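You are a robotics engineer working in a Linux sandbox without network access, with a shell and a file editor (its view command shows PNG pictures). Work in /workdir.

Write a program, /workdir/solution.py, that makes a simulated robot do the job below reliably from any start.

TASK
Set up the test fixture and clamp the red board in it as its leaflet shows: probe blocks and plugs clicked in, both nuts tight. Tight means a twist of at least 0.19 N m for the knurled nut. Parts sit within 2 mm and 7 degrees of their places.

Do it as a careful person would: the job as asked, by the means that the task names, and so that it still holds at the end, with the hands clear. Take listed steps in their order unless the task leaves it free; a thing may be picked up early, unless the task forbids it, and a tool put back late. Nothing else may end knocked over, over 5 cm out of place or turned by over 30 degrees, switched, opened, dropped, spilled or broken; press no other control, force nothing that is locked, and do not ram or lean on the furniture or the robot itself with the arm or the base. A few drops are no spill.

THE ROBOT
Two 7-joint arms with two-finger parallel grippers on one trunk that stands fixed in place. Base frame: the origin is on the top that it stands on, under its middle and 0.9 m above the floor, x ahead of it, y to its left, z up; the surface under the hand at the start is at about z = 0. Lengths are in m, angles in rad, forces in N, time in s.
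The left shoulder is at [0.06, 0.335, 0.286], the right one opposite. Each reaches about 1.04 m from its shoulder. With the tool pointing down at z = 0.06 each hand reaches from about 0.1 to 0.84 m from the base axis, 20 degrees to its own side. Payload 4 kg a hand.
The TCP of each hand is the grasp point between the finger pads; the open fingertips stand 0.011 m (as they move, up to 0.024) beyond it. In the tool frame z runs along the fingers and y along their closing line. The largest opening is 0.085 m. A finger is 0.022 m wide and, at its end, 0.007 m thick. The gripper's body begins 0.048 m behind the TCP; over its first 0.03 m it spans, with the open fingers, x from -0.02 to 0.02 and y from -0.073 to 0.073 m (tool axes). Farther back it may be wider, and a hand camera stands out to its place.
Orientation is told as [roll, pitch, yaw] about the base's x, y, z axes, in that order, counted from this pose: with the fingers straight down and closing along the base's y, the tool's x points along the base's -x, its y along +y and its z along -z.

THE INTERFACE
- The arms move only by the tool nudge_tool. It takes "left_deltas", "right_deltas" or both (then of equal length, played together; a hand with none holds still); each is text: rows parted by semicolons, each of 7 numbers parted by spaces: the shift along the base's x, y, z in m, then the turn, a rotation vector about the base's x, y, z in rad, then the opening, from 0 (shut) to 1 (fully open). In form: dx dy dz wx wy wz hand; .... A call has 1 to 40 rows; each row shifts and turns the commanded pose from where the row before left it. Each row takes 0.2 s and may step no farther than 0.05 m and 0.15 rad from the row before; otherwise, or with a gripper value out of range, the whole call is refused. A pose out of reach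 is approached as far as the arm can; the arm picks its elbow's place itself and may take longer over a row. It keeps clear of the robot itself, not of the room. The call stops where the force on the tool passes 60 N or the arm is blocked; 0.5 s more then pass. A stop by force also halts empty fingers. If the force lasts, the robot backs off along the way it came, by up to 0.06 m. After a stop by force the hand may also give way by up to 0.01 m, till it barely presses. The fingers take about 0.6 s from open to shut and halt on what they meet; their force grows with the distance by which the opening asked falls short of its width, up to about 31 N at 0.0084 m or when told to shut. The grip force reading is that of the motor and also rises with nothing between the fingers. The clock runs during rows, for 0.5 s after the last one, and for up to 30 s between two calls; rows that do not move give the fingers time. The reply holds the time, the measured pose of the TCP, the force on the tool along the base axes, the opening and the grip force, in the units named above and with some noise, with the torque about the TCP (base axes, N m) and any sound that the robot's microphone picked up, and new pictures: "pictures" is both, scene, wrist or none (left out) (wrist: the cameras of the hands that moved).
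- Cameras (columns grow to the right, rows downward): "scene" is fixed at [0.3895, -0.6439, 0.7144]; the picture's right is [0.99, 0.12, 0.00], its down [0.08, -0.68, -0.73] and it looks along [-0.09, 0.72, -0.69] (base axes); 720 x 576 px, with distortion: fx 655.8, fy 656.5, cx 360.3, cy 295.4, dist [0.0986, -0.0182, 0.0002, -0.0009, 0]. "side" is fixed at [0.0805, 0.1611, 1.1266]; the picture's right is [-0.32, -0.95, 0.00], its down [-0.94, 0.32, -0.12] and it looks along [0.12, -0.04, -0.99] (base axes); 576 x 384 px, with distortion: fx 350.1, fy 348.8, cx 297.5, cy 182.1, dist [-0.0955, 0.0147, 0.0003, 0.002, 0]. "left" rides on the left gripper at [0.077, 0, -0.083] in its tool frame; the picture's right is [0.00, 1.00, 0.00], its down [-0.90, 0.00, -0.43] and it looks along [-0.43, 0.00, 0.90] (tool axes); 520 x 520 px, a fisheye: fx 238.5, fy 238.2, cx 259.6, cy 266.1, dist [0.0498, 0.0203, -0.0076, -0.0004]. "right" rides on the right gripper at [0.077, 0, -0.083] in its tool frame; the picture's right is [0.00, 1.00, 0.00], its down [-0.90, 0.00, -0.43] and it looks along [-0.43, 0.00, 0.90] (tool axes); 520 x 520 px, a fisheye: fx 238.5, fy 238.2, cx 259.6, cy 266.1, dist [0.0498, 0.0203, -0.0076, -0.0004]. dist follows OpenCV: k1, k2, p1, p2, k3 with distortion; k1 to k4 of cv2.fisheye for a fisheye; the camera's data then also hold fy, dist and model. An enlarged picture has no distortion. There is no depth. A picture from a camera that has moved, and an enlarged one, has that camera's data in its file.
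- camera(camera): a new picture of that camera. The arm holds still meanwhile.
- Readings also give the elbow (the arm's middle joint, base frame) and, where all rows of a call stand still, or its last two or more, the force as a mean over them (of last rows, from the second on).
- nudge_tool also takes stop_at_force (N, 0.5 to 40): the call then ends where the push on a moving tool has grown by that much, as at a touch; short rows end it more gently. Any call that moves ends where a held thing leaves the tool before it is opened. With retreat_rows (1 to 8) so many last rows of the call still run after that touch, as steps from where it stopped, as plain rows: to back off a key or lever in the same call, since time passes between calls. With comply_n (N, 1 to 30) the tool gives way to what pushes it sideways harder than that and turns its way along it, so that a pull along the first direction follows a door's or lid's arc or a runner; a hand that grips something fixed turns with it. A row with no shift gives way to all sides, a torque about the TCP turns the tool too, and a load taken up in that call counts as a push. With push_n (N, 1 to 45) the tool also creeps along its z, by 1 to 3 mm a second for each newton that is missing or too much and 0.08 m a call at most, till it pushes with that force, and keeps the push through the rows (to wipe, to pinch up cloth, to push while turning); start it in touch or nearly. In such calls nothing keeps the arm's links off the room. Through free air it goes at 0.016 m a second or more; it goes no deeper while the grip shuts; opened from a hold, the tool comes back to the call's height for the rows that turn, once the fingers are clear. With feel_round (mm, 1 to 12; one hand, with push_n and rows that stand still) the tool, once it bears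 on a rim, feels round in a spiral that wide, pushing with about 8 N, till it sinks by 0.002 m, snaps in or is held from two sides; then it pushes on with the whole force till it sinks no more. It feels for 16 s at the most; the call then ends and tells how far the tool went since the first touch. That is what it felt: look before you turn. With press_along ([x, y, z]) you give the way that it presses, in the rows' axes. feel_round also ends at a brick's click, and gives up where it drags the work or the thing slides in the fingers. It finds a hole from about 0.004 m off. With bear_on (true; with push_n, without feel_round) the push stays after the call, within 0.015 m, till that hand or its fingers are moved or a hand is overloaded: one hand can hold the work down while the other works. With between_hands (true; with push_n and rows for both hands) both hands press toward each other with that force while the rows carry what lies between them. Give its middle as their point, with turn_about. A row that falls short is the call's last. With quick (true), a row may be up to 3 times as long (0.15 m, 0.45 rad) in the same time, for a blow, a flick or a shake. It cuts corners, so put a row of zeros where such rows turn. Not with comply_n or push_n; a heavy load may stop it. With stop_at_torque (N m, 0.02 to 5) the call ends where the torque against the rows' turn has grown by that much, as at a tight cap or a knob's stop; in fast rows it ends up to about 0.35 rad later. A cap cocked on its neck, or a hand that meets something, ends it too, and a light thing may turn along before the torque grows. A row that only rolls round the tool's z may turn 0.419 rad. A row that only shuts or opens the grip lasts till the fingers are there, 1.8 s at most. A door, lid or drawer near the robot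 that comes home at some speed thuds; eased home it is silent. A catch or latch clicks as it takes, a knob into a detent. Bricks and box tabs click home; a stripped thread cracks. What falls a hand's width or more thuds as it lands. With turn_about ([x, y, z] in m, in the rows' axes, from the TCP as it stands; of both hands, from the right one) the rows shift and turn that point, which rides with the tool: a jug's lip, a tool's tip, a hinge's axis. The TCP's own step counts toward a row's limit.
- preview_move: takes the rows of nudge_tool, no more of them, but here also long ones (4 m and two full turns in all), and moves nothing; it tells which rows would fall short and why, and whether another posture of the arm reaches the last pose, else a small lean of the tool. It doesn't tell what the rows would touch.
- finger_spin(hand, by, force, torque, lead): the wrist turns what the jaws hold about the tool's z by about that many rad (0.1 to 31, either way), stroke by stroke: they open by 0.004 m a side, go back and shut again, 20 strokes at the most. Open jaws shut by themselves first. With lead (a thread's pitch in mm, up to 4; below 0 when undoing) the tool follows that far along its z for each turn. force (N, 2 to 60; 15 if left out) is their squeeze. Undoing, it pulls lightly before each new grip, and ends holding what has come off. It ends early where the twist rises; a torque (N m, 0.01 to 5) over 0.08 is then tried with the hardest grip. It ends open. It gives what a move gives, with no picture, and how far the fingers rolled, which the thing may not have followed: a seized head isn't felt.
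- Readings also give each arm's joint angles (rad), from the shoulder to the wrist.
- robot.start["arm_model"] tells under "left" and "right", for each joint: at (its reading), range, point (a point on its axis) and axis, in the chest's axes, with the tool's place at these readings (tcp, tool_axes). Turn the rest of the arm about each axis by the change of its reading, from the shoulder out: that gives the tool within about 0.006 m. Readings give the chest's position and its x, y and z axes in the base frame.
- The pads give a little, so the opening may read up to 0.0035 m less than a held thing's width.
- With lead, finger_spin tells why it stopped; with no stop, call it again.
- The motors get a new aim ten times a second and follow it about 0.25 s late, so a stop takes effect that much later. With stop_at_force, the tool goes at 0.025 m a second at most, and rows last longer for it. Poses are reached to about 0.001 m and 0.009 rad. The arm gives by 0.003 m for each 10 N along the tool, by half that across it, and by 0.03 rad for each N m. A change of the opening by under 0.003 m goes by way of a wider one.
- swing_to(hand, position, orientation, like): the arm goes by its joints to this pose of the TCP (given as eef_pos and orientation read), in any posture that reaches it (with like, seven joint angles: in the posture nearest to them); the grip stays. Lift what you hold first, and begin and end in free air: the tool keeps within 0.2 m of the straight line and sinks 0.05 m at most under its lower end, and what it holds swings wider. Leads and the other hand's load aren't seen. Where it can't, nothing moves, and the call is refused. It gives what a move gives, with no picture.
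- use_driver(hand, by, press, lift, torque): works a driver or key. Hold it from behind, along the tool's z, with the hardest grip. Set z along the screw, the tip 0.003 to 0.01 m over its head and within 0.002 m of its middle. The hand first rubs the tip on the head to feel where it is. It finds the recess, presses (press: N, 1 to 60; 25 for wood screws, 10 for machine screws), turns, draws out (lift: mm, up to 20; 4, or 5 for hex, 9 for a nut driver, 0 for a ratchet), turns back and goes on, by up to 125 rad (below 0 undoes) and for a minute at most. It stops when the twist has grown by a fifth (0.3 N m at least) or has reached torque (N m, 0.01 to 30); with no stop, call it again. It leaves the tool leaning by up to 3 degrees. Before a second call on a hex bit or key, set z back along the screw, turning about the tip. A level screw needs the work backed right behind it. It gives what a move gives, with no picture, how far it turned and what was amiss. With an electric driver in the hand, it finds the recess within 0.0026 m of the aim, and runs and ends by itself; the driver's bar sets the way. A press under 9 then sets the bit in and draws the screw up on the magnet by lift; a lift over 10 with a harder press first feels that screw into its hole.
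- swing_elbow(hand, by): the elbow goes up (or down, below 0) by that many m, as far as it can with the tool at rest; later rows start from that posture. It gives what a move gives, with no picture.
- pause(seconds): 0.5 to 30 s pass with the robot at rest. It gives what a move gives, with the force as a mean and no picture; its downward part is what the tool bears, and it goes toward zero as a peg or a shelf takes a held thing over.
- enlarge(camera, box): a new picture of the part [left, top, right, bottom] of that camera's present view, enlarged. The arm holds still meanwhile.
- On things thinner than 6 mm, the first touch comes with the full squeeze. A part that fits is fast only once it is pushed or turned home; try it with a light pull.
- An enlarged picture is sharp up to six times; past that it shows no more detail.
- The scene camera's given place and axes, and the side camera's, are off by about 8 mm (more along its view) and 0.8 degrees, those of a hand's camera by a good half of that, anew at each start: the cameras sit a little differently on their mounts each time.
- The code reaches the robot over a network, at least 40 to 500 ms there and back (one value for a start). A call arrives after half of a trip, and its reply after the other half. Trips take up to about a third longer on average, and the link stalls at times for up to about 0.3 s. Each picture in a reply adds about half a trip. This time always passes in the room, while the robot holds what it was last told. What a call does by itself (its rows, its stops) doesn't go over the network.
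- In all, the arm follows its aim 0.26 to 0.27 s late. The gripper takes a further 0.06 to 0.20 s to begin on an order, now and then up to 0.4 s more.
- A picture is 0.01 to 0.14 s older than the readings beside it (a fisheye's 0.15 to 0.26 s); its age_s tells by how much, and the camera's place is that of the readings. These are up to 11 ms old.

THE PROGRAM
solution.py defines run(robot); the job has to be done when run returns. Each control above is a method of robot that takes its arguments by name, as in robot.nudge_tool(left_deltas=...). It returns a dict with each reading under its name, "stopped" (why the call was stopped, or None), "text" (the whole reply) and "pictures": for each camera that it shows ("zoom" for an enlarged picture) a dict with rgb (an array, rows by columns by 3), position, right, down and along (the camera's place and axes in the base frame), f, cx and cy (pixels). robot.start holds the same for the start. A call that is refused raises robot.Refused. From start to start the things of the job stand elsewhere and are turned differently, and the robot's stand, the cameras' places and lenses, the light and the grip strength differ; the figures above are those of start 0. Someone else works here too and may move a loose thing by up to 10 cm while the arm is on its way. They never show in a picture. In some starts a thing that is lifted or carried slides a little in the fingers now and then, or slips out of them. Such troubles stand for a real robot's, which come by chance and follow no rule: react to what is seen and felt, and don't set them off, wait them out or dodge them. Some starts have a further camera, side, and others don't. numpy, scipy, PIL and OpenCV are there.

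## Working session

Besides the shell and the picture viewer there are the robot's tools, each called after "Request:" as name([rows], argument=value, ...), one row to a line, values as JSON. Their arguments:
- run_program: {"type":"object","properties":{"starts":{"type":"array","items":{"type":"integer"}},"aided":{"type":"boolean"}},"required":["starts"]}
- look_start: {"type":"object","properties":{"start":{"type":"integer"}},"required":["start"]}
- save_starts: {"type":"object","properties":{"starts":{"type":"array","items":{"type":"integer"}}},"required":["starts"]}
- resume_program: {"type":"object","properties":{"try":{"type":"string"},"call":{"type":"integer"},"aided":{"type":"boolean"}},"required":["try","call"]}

Start 0 reads:
t: 0.0
left_eef_pos: [0.4171, 0.529, 0.2819]
left_orientation: [0.0, 0.0, 0.0]
left_contact_force: [0.0, 0.1, -0.2]
left_torque: [0.03, 0.0, -0.01]
left_grip_width: 0.0851
left_gripper_force: 0.1
left_joint angles: [-0.038, 0.29, 0.627, 1.646, -0.178, 1.262, -2.442]
left_elbow: [0.1825, 0.3408, 0.69]
right_eef_pos: [0.3754, -0.0238, 0.3577]
right_orientation: [0.0, 0.0, 0.0]
right_contact_force: [0.0, 0.1, 0.8]
right_torque: [0.01, -0.02, -0.03]
right_grip_width: 0.0854
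right_gripper_force: 0.0
right_joint angles: [0.768, 0.304, 0.0, 1.332, 0.0, 1.506, 2.374]
right_elbow: [0.1543, -0.2444, 0.6856]
chest position: [0.0001, -0.0, 0.2858]
chest axes: [[1.0, 0.0, 0.0], [0.0, 1.0, 0.0], [0.0, 0.0, 1.0]]
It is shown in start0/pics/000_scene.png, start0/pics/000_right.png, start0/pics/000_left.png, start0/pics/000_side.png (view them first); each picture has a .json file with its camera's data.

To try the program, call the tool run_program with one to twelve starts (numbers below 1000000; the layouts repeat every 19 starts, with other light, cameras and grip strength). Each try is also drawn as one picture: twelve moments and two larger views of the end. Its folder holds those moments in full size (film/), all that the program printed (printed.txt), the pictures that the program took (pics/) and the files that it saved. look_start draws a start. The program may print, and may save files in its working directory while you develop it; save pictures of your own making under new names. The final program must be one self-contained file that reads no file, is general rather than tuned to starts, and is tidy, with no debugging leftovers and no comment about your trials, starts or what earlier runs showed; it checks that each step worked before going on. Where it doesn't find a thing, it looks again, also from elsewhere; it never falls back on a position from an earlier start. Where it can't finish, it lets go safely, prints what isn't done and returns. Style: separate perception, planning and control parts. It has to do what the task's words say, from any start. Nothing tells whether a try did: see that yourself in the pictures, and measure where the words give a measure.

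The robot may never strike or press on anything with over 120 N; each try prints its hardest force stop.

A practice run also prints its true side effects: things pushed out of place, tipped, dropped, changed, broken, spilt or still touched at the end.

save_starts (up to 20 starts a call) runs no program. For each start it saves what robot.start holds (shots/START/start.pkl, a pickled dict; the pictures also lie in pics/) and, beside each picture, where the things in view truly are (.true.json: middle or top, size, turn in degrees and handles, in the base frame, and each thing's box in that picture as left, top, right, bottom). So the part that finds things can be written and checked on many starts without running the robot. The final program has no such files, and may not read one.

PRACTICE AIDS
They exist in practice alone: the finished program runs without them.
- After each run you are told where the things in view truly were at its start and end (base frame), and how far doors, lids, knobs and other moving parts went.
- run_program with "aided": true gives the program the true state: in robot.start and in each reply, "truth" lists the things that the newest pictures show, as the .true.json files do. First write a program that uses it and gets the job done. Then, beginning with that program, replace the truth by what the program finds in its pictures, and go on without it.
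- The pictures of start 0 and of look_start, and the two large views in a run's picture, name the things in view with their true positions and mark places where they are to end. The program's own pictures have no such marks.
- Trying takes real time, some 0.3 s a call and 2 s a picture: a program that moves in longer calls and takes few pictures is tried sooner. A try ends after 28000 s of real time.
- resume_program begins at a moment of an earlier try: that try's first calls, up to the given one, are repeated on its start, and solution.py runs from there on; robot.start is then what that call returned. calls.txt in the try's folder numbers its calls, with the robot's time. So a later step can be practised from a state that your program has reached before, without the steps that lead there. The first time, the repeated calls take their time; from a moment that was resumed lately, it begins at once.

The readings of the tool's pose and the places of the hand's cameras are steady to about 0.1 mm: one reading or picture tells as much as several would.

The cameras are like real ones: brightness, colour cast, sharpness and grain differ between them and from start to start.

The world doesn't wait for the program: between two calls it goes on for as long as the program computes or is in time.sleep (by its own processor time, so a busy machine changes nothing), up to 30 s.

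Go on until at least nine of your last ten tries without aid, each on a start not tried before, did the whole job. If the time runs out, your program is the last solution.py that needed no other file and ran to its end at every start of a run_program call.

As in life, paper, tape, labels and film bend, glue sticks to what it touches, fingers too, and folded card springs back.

```bash
cd /workdir; ls -laR . | head -50; cat start0/pics/*.json; nproc; free -g; python3 -c "import cv2, scipy, numpy; print(cv2.__version__, scipy.__version__, numpy.__version__)"
```

```text
.:
total 16
drwxr-xr-x  4 agent agent 4096 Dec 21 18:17 .
drwxr-xr-x 22 root  root  4096 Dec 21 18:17 ..
drwxr-xr-x  2 agent agent 4096 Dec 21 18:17 pics
drwxr-xr-x  3 agent agent 4096 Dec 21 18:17 start0

./pics:
total 8
drwxr-xr-x 2 agent agent 4096 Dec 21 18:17 .
drwxr-xr-x 4 agent agent 4096 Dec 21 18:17 ..

./start0:
total 12
drwxr-xr-x 3 agent agent 4096 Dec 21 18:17 .
drwxr-xr-x 4 agent agent 4096 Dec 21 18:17 ..
drwxr-xr-x 2 agent agent 4096 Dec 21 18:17 pics

./start0/pics:
total 1456
drwxr-xr-x 2 agent agent   4096 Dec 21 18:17 .
drwxr-xr-x 3 agent agent   4096 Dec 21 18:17 ..
-rw-r--r-- 1 agent agent    270 Jan  1  1970 000_left.json
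-rw-r--r-- 1 agent agent 330224 Jan  1  1970 000_left.png
-rw-r--r-- 1 agent agent    273 Jan  1  1970 000_right.json
-rw-r--r-- 1 agent agent 337524 Jan  1  1970 000_right.png
-rw-r--r-- 1 agent agent    277 Jan  1  1970 000_scene.json
-rw-r--r-- 1 agent agent 502488 Jan  1  1970 000_scene.png
-rw-r--r-- 1 agent agent    276 Jan  1  1970 000_side.json
-rw-r--r-- 1 agent agent 290001 Jan  1  1970 000_side.png
{"position": [0.3407, 0.5292, 0.3653], "right": [0.0011, 1.0, -0.0], "down": [0.9021, -0.001, 0.4316], "along": [0.4316, -0.0005, -0.9021], "f": 238.5, "cx": 259.6, "cy": 266.1, "fy": 238.2, "dist": [0.0498, 0.0203, -0.0076, -0.0004], "model": "fisheye", "age_s": 0.194}{"position": [0.2985, -0.0225, 0.4401], "right": [0.0016, 1.0, 0.0003], "down": [0.9021, -0.0015, 0.4315], "along": [0.4315, -0.0004, -0.9021], "f": 238.5, "cx": 259.6, "cy": 266.1, "fy": 238.2, "dist": [0.0498, 0.0203, -0.0076, -0.0004], "model": "fisheye", "age_s": 0.24}{"position": [0.3895, -0.6439, 0.7144], "right": [0.9931, 0.1171, 0.0], "down": [0.0802, -0.6804, -0.7284], "along": [-0.0853, 0.7234, -0.6851], "f": 655.8, "cx": 360.3, "cy": 295.4, "fy": 656.5, "dist": [0.0986, -0.0182, 0.0002, -0.0009, 0], "model": "radial", "age_s": 0.027}{"position": [0.0805, 0.1611, 1.1266], "right": [-0.3178, -0.9482, 0.0], "down": [-0.9408, 0.3153, -0.1241], "along": [0.1177, -0.0395, -0.9923], "f": 350.1, "cx": 297.5, "cy": 182.1, "fy": 348.8, "dist": [-0.0955, 0.0147, 0.0003, 0.002, 0], "model": "radial", "age_s": 0.026}2
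               total        used        free      shared  buff/cache   available
Mem:               3           0           3           0           0           3
Swap:              0           0           0
4.12.0 1.16.1 2.3.5
```

View /workdir/start0/pics/000_scene.png

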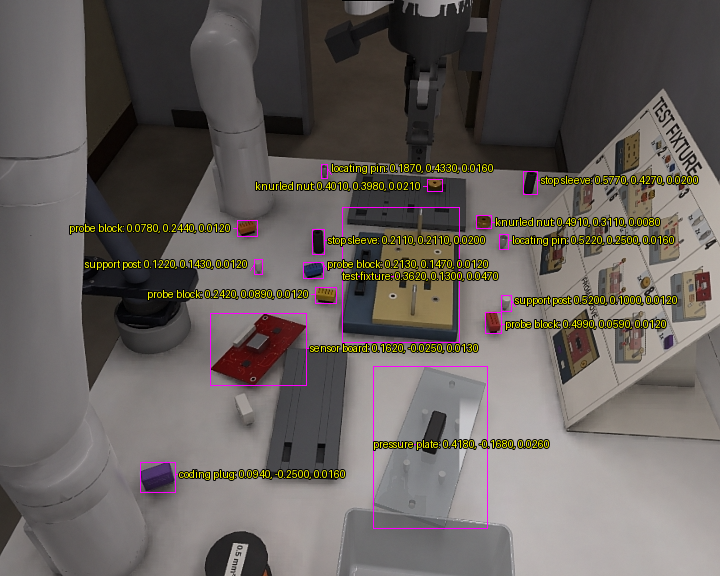

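View /workdir/start0/pics/000_right.png

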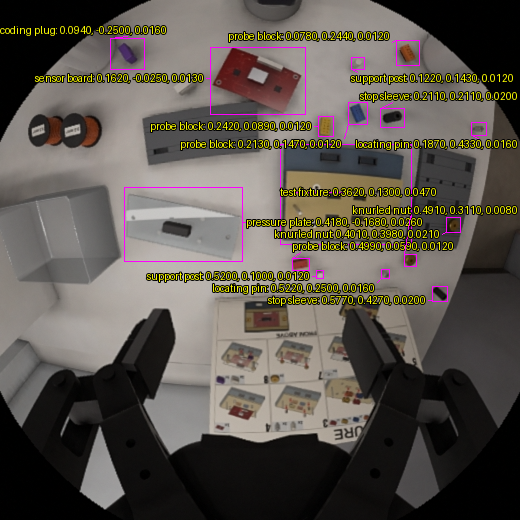

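View /workdir/start0/pics/000_left.png

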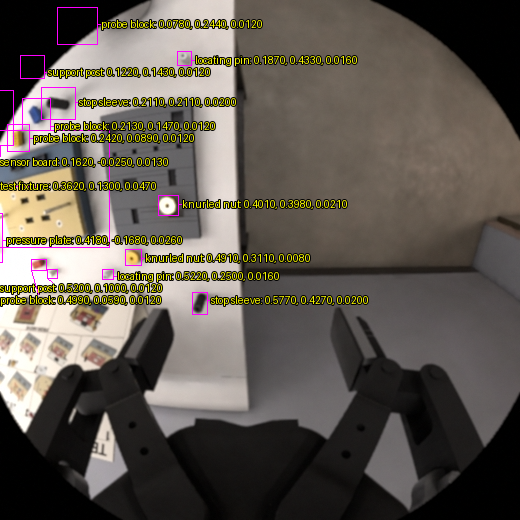

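View /workdir/start0/pics/000_side.png

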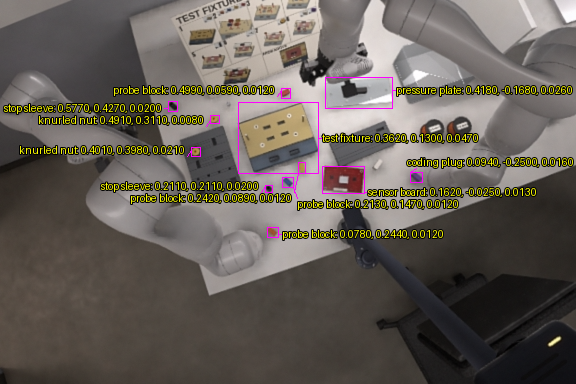

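Request:
save_starts(starts=[0,1,2,3,4,5,6,7,8,9,10,11,12,13,14,15,16,17,18])

```text
shots/0: start.pkl, pics/000_scene.true.json, pics/000_right.true.json, pics/000_left.true.json, pics/000_side.true.json
shots/1: start.pkl, pics/000_scene.true.json, pics/000_right.true.json, pics/000_left.true.json, pics/000_side.true.json
shots/2: start.pkl, pics/000_scene.true.json, pics/000_right.true.json, pics/000_left.true.json, pics/000_side.true.json
shots/3: start.pkl, pics/000_scene.true.json, pics/000_right.true.json, pics/000_left.true.json, pics/000_side.true.json
shots/4: start.pkl, pics/000_scene.true.json, pics/000_right.true.json, pics/000_left.true.json, pics/000_side.true.json
shots/5: start.pkl, pics/000_scene.true.json, pics/000_right.true.json, pics/000_left.true.json, pics/000_side.true.json
shots/6: start.pkl, pics/000_scene.true.json, pics/000_right.true.json, pics/000_left.true.json, pics/000_side.true.json
shots/7: start.pkl, pics/000_scene.true.json, pics/000_right.true.json, pics/000_left.true.json, pics/000_side.true.json
shots/8: start.pkl, pics/000_scene.true.json, pics/000_right.true.json, pics/000_left.true.json, pics/000_side.true.json
shots/9: start.pkl, pics/000_scene.true.json, pics/000_right.true.json, pics/000_left.true.json, pics/000_side.true.json
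shots/10: start.pkl, pics/000_scene.true.json, pics/000_right.true.json, pics/000_left.true.json, pics/000_side.true.json
shots/11: start.pkl, pics/000_scene.true.json, pics/000_right.true.json, pics/000_left.true.json, pics/000_side.true.json
shots/12: start.pkl, pics/000_scene.true.json, pics/000_right.true.json, pics/000_left.true.json, pics/000_side.true.json
shots/13: start.pkl, pics/000_scene.true.json, pics/000_right.true.json, pics/000_left.true.json, pics/000_side.true.json
shots/14: start.pkl, pics/000_scene.true.json, pics/000_right.true.json, pics/000_left.true.json, pics/000_side.true.json
shots/15: start.pkl, pics/000_scene.true.json, pics/000_right.true.json, pics/000_left.true.json, pics/000_side.true.json
shots/16: start.pkl, pics/000_scene.true.json, pics/000_right.true.json, pics/000_left.true.json, pics/000_side.true.json
shots/17: start.pkl, pics/000_scene.true.json, pics/000_right.true.json, pics/000_left.true.json, pics/000_side.true.json
shots/18: start.pkl, pics/000_scene.true.json, pics/000_right.true.json, pics/000_left.true.json, pics/000_side.true.json
```

```bash
cd /workdir; ls -R shots | head -40; cat shots/0/pics/*scene*.true.json 2>/dev/null || cat shots/0/*scene*.true.json; pip list 2>/dev/null; which gcc g++ cc clang
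```

```text
shots:
0
1
10
11
12
13
14
15
16
17
18
2
3
4
5
6
7
8
9

shots/0:
pics
start.pkl

shots/0/pics:
000_left.json
000_left.png
000_left.true.json
000_right.json
000_right.png
000_right.true.json
000_scene.json
000_scene.png
000_scene.true.json
000_side.json
000_side.png
000_side.true.json

shots/1:
{"time_s": 0.0, "things": [{"name": "test fixture", "centre": [0.362, 0.13, 0.047], "size": [0.22, 0.17, 0.095], "yaw": -90.0, "tilt": 0, "foot_top_z": [0.0, 0.095], "box": [342, 207, 459, 342]}, {"name": "locating pin", "centre": [0.187, 0.433, 0.016], "size": [0.012, 0.012, 0.031], "yaw": 60.0, "tilt": 0, "foot_top_z": [0.0, 0.031], "box": [321, 164, 327, 178]}, {"name": "support post", "centre": [0.52, 0.1, 0.012], "size": [0.012, 0.012, 0.025], "yaw": -79.0, "tilt": 0, "foot_top_z": [0.0, 0.025], "box": [501, 295, 511, 311]}, {"name": "stop sleeve", "centre": [0.211, 0.211, 0.02], "size": [0.018, 0.018, 0.04], "yaw": 11.0, "tilt": 0, "foot_top_z": [0.0, 0.04], "box": [312, 229, 324, 254]}, {"name": "locating pin", "centre": [0.522, 0.25, 0.016], "size": [0.012, 0.012, 0.031], "yaw": 171.0, "tilt": 0, "foot_top_z": [0.0, 0.031], "box": [499, 234, 508, 249]}, {"name": "support post", "centre": [0.122, 0.143, 0.012], "size": [0.012, 0.012, 0.025], "yaw": 179.0, "tilt": 0, "foot_top_z": [0.0, 0.025], "box": [254, 259, 262, 274]}, {"name": "stop sleeve", "centre": [0.577, 0.427, 0.02], "size": [0.018, 0.018, 0.04], "yaw": -85.0, "tilt": 0, "foot_top_z": [0.0, 0.04], "box": [523, 171, 537, 194]}, {"name": "sensor board", "centre": [0.162, -0.025, 0.013], "size": [0.128, 0.08, 0.014], "yaw": -114.0, "tilt": 9, "foot_top_z": [0.0, 0.027], "box": [210, 313, 306, 385]}, {"name": "pressure plate", "centre": [0.418, -0.168, 0.026], "size": [0.214, 0.084, 0.052], "yaw": -104.0,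 "tilt": 0, "foot_top_z": [0.0, 0.052], "box": [373, 366, 487, 528]}, {"name": "probe block", "centre": [0.499, 0.059, 0.012], "size": [0.03, 0.016, 0.023], "yaw": -79.0, "tilt": 0, "foot_top_z": [0.0, 0.023], "box": [485, 312, 501, 333]}, {"name": "probe block", "centre": [0.242, 0.089, 0.012], "size": [0.03, 0.016, 0.023], "yaw": -4.0, "tilt": 0, "foot_top_z": [0.0, 0.023], "box": [315, 287, 336, 303]}, {"name": "probe block", "centre": [0.213, 0.147, 0.012], "size": [0.03, 0.016, 0.023], "yaw": -152.0, "tilt": 0, "foot_top_z": [0.0, 0.023], "box": [303, 262, 323, 278]}, {"name": "probe block", "centre": [0.078, 0.244, 0.012], "size": [0.03, 0.016, 0.023], "yaw": 33.0, "tilt": 0, "foot_top_z": [0.0, 0.023], "box": [237, 220, 257, 236]}, {"name": "knurled nut", "centre": [0.491, 0.311, 0.008], "size": [0.026, 0.026, 0.015], "yaw": 101.0, "tilt": 0, "foot_top_z": [0.0, 0.015], "box": [476, 215, 491, 228]}, {"name": "knurled nut", "centre": [0.401, 0.398, 0.021], "size": [0.026, 0.026, 0.015], "yaw": -65.0, "tilt": 0, "foot_top_z": [0.013, 0.028], "box": [427, 179, 442, 191]}, {"name": "coding plug", "centre": [0.094, -0.25, 0.016], "size": [0.034, 0.015, 0.031], "yaw": 29.0, "tilt": 0, "foot_top_z": [0.0, 0.031], "box": [140, 462, 175, 492]}]}which: no gcc in (/usr/local/sbin:/usr/local/bin:/usr/sbin:/usr/bin:/sbin:/bin)
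which: no g++ in (/usr/local/sbin:/usr/local/bin:/usr/sbin:/usr/bin:/sbin:/bin)
which: no cc in (/usr/local/sbin:/usr/local/bin:/usr/sbin:/usr/bin:/sbin:/bin)
which: no clang in (/usr/local/sbin:/usr/local/bin:/usr/sbin:/usr/bin:/sbin:/bin)
```

```bash
cd /workdir; python3 -c "
import pkgutil; print(sorted(m.name for m in pkgutil.iter_modules() if not m.name.startswith('_')))
import pickle
d=pickle.load(open('shots/0/start.pkl','rb'))
for k,v in d.items():
    if k=='pictures':
        for c,p in v.items(): print(c,{a:(b if a!='rgb' else b.shape) for a,b in p.items()})
    else: print(k,repr(v))
"
python3 -c "
import cv2,numpy as np
for g,(a,b) in enumerate([(0,4),(4,8),(8,12),(12,16),(16,19)]):
    ims=[cv2.imread(f'shots/{s}/pics/000_scene.png') for s in range(a,b)]
    print([i.shape for i in ims])
    while len(ims)<4: ims.append(ims[0]*0)
    cv2.imwrite(f'pics/sc{g}.png',np.vstack([np.hstack(ims[:2]),np.hstack(ims[2:])]))
"
```

```text
['OpenGL', 'PIL', 'abc', 'absl', 'antigravity', 'argparse', 'array', 'ast', 'asyncio', 'base64', 'bdb', 'binascii', 'bisect', 'bz2', 'cProfile', 'calendar', 'cmath', 'cmd', 'code', 'codecs', 'codeop', 'collections', 'colorsys', 'compileall', 'concurrent', 'configparser', 'contextlib', 'contextvars', 'copy', 'copyreg', 'csv', 'ctypes', 'curses', 'cv2', 'dataclasses', 'datetime', 'dbm', 'decimal', 'difflib', 'dis', 'doctest', 'email', 'encodings', 'ensurepip', 'enum', 'etils', 'fcntl', 'filecmp', 'fileinput', 'fnmatch', 'fractions', 'fsspec', 'ftplib', 'functools', 'genericpath', 'getopt', 'getpass', 'gettext', 'glfw', 'glob', 'graphlib', 'grp', 'gzip', 'hashlib', 'heapq', 'hmac', 'html', 'http', 'idlelib', 'imaplib', 'importlib', 'importlib_resources', 'inspect', 'io', 'ipaddress', 'json', 'keyword', 'linecache', 'locale', 'logging',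 'lzma', 'mailbox', 'math', 'mimetypes', 'mmap', 'modulefinder', 'mujoco', 'multiprocessing', 'netrc', 'ntpath', 'nturl2path', 'numbers', 'numpy', 'opcode', 'operator', 'optparse', 'os', 'pathlib', 'pdb', 'pickle', 'pickletools', 'pkgutil', 'platform', 'plistlib', 'poplib', 'posixpath', 'pprint', 'profile', 'pstats', 'pty', 'py_compile', 'pyclbr', 'pydoc', 'pydoc_data', 'pyexpat', 'queue', 'quopri', 'random', 're', 'readline', 'reprlib', 'resource', 'rlcompleter', 'robot_link', 'runpy', 'sched', 'scipy', 'secrets', 'select', 'selectors', 'shelve', 'shlex', 'shutil', 'signal', 'site', 'smtplib', 'socket', 'socketserver', 'sqlite3', 'sre_compile', 'sre_constants', 'sre_parse', 'ssl', 'stat', 'statistics', 'string', 'stringprep', 'struct', 'subprocess', 'symtable', 'sysconfig', 'syslog', 'tabnanny', 'tarfile', 'tempfile', 'termios', 'test', 'textwrap', 'this', 'threading', 'timeit', 'tkinter', 'token', 'tokenize', 'tomllib', 'trace', 'traceback', 'tracemalloc', 'tty', 'turtle', 'turtledemo', 'types', 'typing', 'typing_extensions', 'unicodedata', 'unittest', 'urllib', 'uuid', 'venv', 'warnings', 'wave', 'weakref', 'webbrowser', 'wsgiref', 'xml', 'xmlrpc', 'xxlimited', 'xxlimited_35', 'xxsubtype', 'zipapp', 'zipfile', 'zipimport', 'zipp', 'zlib', 'zoneinfo']
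stopped None
text 't: 0.0\nleft_eef_pos: [0.4171, 0.529, 0.2819]\nleft_orientation: [0.0, 0.0, 0.0]\nleft_contact_force: [0.0, 0.1, -0.2]\nleft_torque: [0.03, 0.0, -0.01]\nleft_grip_width: 0.0851\nleft_gripper_force: 0.1\nleft_joint angles: [-0.038, 0.29, 0.627, 1.646, -0.178, 1.262, -2.442]\nleft_elbow: [0.1825, 0.3408, 0.69]\nright_eef_pos: [0.3754, -0.0238, 0.3577]\nright_orientation: [0.0, 0.0, 0.0]\nright_contact_force: [0.0, 0.1, 0.8]\nright_torque: [0.01, -0.02, -0.03]\nright_grip_width: 0.0854\nright_gripper_force: 0.0\nright_joint angles: [0.768, 0.304, 0.0, 1.332, 0.0, 1.506, 2.374]\nright_elbow: [0.1543, -0.2444, 0.6856]\nchest position: [0.0001, -0.0, 0.2858]\nchest axes: [[1.0, 0.0, 0.0], [0.0, 1.0, 0.0], [0.0, 0.0, 1.0]]'
t 0.0
left_eef_pos [0.4171, 0.529, 0.2819]
left_orientation [0.0, 0.0, 0.0]
left_contact_force [0.0, 0.1, -0.2]
left_torque [0.03, 0.0, -0.01]
left_grip_width 0.0851
left_gripper_force 0.1
left_joint angles [-0.038, 0.29, 0.627, 1.646, -0.178, 1.262, -2.442]
left_elbow [0.1825, 0.3408, 0.69]
right_eef_pos [0.3754, -0.0238, 0.3577]
right_orientation [0.0, 0.0, 0.0]
right_contact_force [0.0, 0.1, 0.8]
right_torque [0.01, -0.02, -0.03]
right_grip_width 0.0854
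right_gripper_force 0.0
right_joint angles [0.768, 0.304, 0.0, 1.332, 0.0, 1.506, 2.374]
right_elbow [0.1543, -0.2444, 0.6856]
chest position [0.0001, -0.0, 0.2858]
chest axes [[1.0, 0.0, 0.0], [0.0, 1.0, 0.0], [0.0, 0.0, 1.0]]
scene {'position': array([ 0.3895, -0.6439,  0.7144]), 'right': array([0.9931, 0.1171, 0.    ]), 'down': array([ 0.0802, -0.6804, -0.7284]), 'along': array([-0.0853,  0.7234, -0.6851]), 'f': 655.8, 'cx': 360.3, 'cy': 295.4, 'fy': 656.5, 'dist': array([ 0.0986, -0.0182,  0.0002, -0.0009,  0.    ]), 'model': 'radial', 'age_s': 0.027, 'rgb': (576, 720, 3)}
right {'position': array([ 0.2985, -0.0225,  0.4401]), 'right': array([1.6e-03, 1.0e+00, 3.0e-04]), 'down': array([ 0.9021, -0.0015,  0.4315]), 'along': array([ 4.315e-01, -4.000e-04, -9.021e-01]), 'f': 238.5, 'cx': 259.6, 'cy': 266.1, 'fy': 238.2, 'dist': array([ 0.0498,  0.0203, -0.0076, -0.0004]), 'model': 'fisheye', 'age_s': 0.24, 'rgb': (520, 520, 3)}
left {'position': array([0.3407, 0.5292, 0.3653]), 'right': array([ 0.0011,  1.    , -0.    ]), 'down': array([ 0.9021, -0.001 ,  0.4316]), 'along': array([ 4.316e-01, -5.000e-04, -9.021e-01]), 'f': 238.5, 'cx': 259.6, 'cy': 266.1, 'fy': 238.2, 'dist': array([ 0.0498,  0.0203, -0.0076, -0.0004]), 'model': 'fisheye', 'age_s': 0.194, 'rgb': (520, 520, 3)}
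side {'position': array([0.0805, 0.1611, 1.1266]), 'right': array([-0.3178, -0.9482,  0.    ]), 'down': array([-0.9408,  0.3153, -0.1241]), 'along': array([ 0.1177, -0.0395, -0.9923]), 'f': 350.1, 'cx': 297.5, 'cy': 182.1, 'fy': 348.8, 'dist': array([-0.0955,  0.0147,  0.0003,  0.002 ,  0.    ]), 'model': 'radial', 'age_s': 0.026, 'rgb': (384, 576, 3)}
arm_model {'left': {'at': [-0.03875, 0.29042, 0.62692, 1.64602, -0.17715, 1.26275, -2.44189], 'range': [[-3.05433, 3.05433], [-2.19911, 2.19911], [-3.05433, 3.05433], [0.03491, 2.53073], [-3.05433, 3.05433], [-2.04204, 2.04204], [-3.05433, 3.05433]], 'point': [[0.06, 0.33, -0.1283], [0.0598, 0.3354, 0.0], [0.1197, 0.3441, 0.2016], [0.1837, 0.3414, 0.4021], [0.3395, 0.4643, 0.3378], [0.4168, 0.5291, 0.3057], [0.4169, 0.529, 0.1383]], 'axis': [[0.0, 0.0, -1.0], [-0.0387, 0.9992, 0.0], [0.2862, 0.0111, 0.9581], [-0.593, 0.7875, 0.168], [0.729, 0.6136, -0.3032], [-0.644, 0.7651, 0.0], [0.0, 0.0, -1.0]], 'slides': [False, False, False, False, False, False, False], 'tcp': [0.4169, 0.529, -0.0038], 'tool_axes': [[-1.0, 0.0, 0.0], [0.0, 1.0, 0.0], [0.0, 0.0, -1.0]]}, 'right': {'at': [0.76725, 0.30386, -0.00052, 1.33134, 0.0, 1.50604, 2.37382], 'range': [[-3.05433, 3.05433], [-2.19911, 2.19911], [-3.05433, 3.05433], [0.03491, 2.53073], [-3.05433, 3.05433], [-2.04204, 2.04204], [-3.05433, 3.05433]], 'point': [[0.06, -0.33, -0.1283], [0.0637, -0.3339, 0.0], [0.1135, -0.2948, 0.2008], [0.1543, -0.2465, 0.4015], [0.2996, -0.0975, 0.3881], [0.3755, -0.024, 0.3813], [0.3754, -0.0238, 0.2138]], 'axis': [[0.0, 0.0, 1.0], [-0.6941, 0.7199, 0.0], [-0.2153, -0.2076, -0.9542], [-0.6944, 0.7196, 0.0001], [-0.7181, -0.693, 0.0644], [-0.6944, 0.7196, 0.0001], [-0.0002, -0.0003, 1.0]], 'slides': [False, False, False, False, False, False, False], 'tcp':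 [0.3755, -0.0237, 0.0718], 'tool_axes': [[-1.0, 0.0001, -0.0002], [0.0001, 1.0, 0.0003], [0.0002, 0.0003, -1.0]]}}
[(576, 720, 3), (576, 720, 3), (576, 720, 3), (576, 720, 3)]
[(576, 720, 3), (576, 720, 3), (576, 720, 3), (576, 720, 3)]
[(576, 720, 3), (576, 720, 3), (576, 720, 3), (576, 720, 3)]
[(576, 720, 3), (576, 720, 3), (576, 720, 3), (576, 720, 3)]
[(576, 720, 3), (576, 720, 3), (576, 720, 3)]
```

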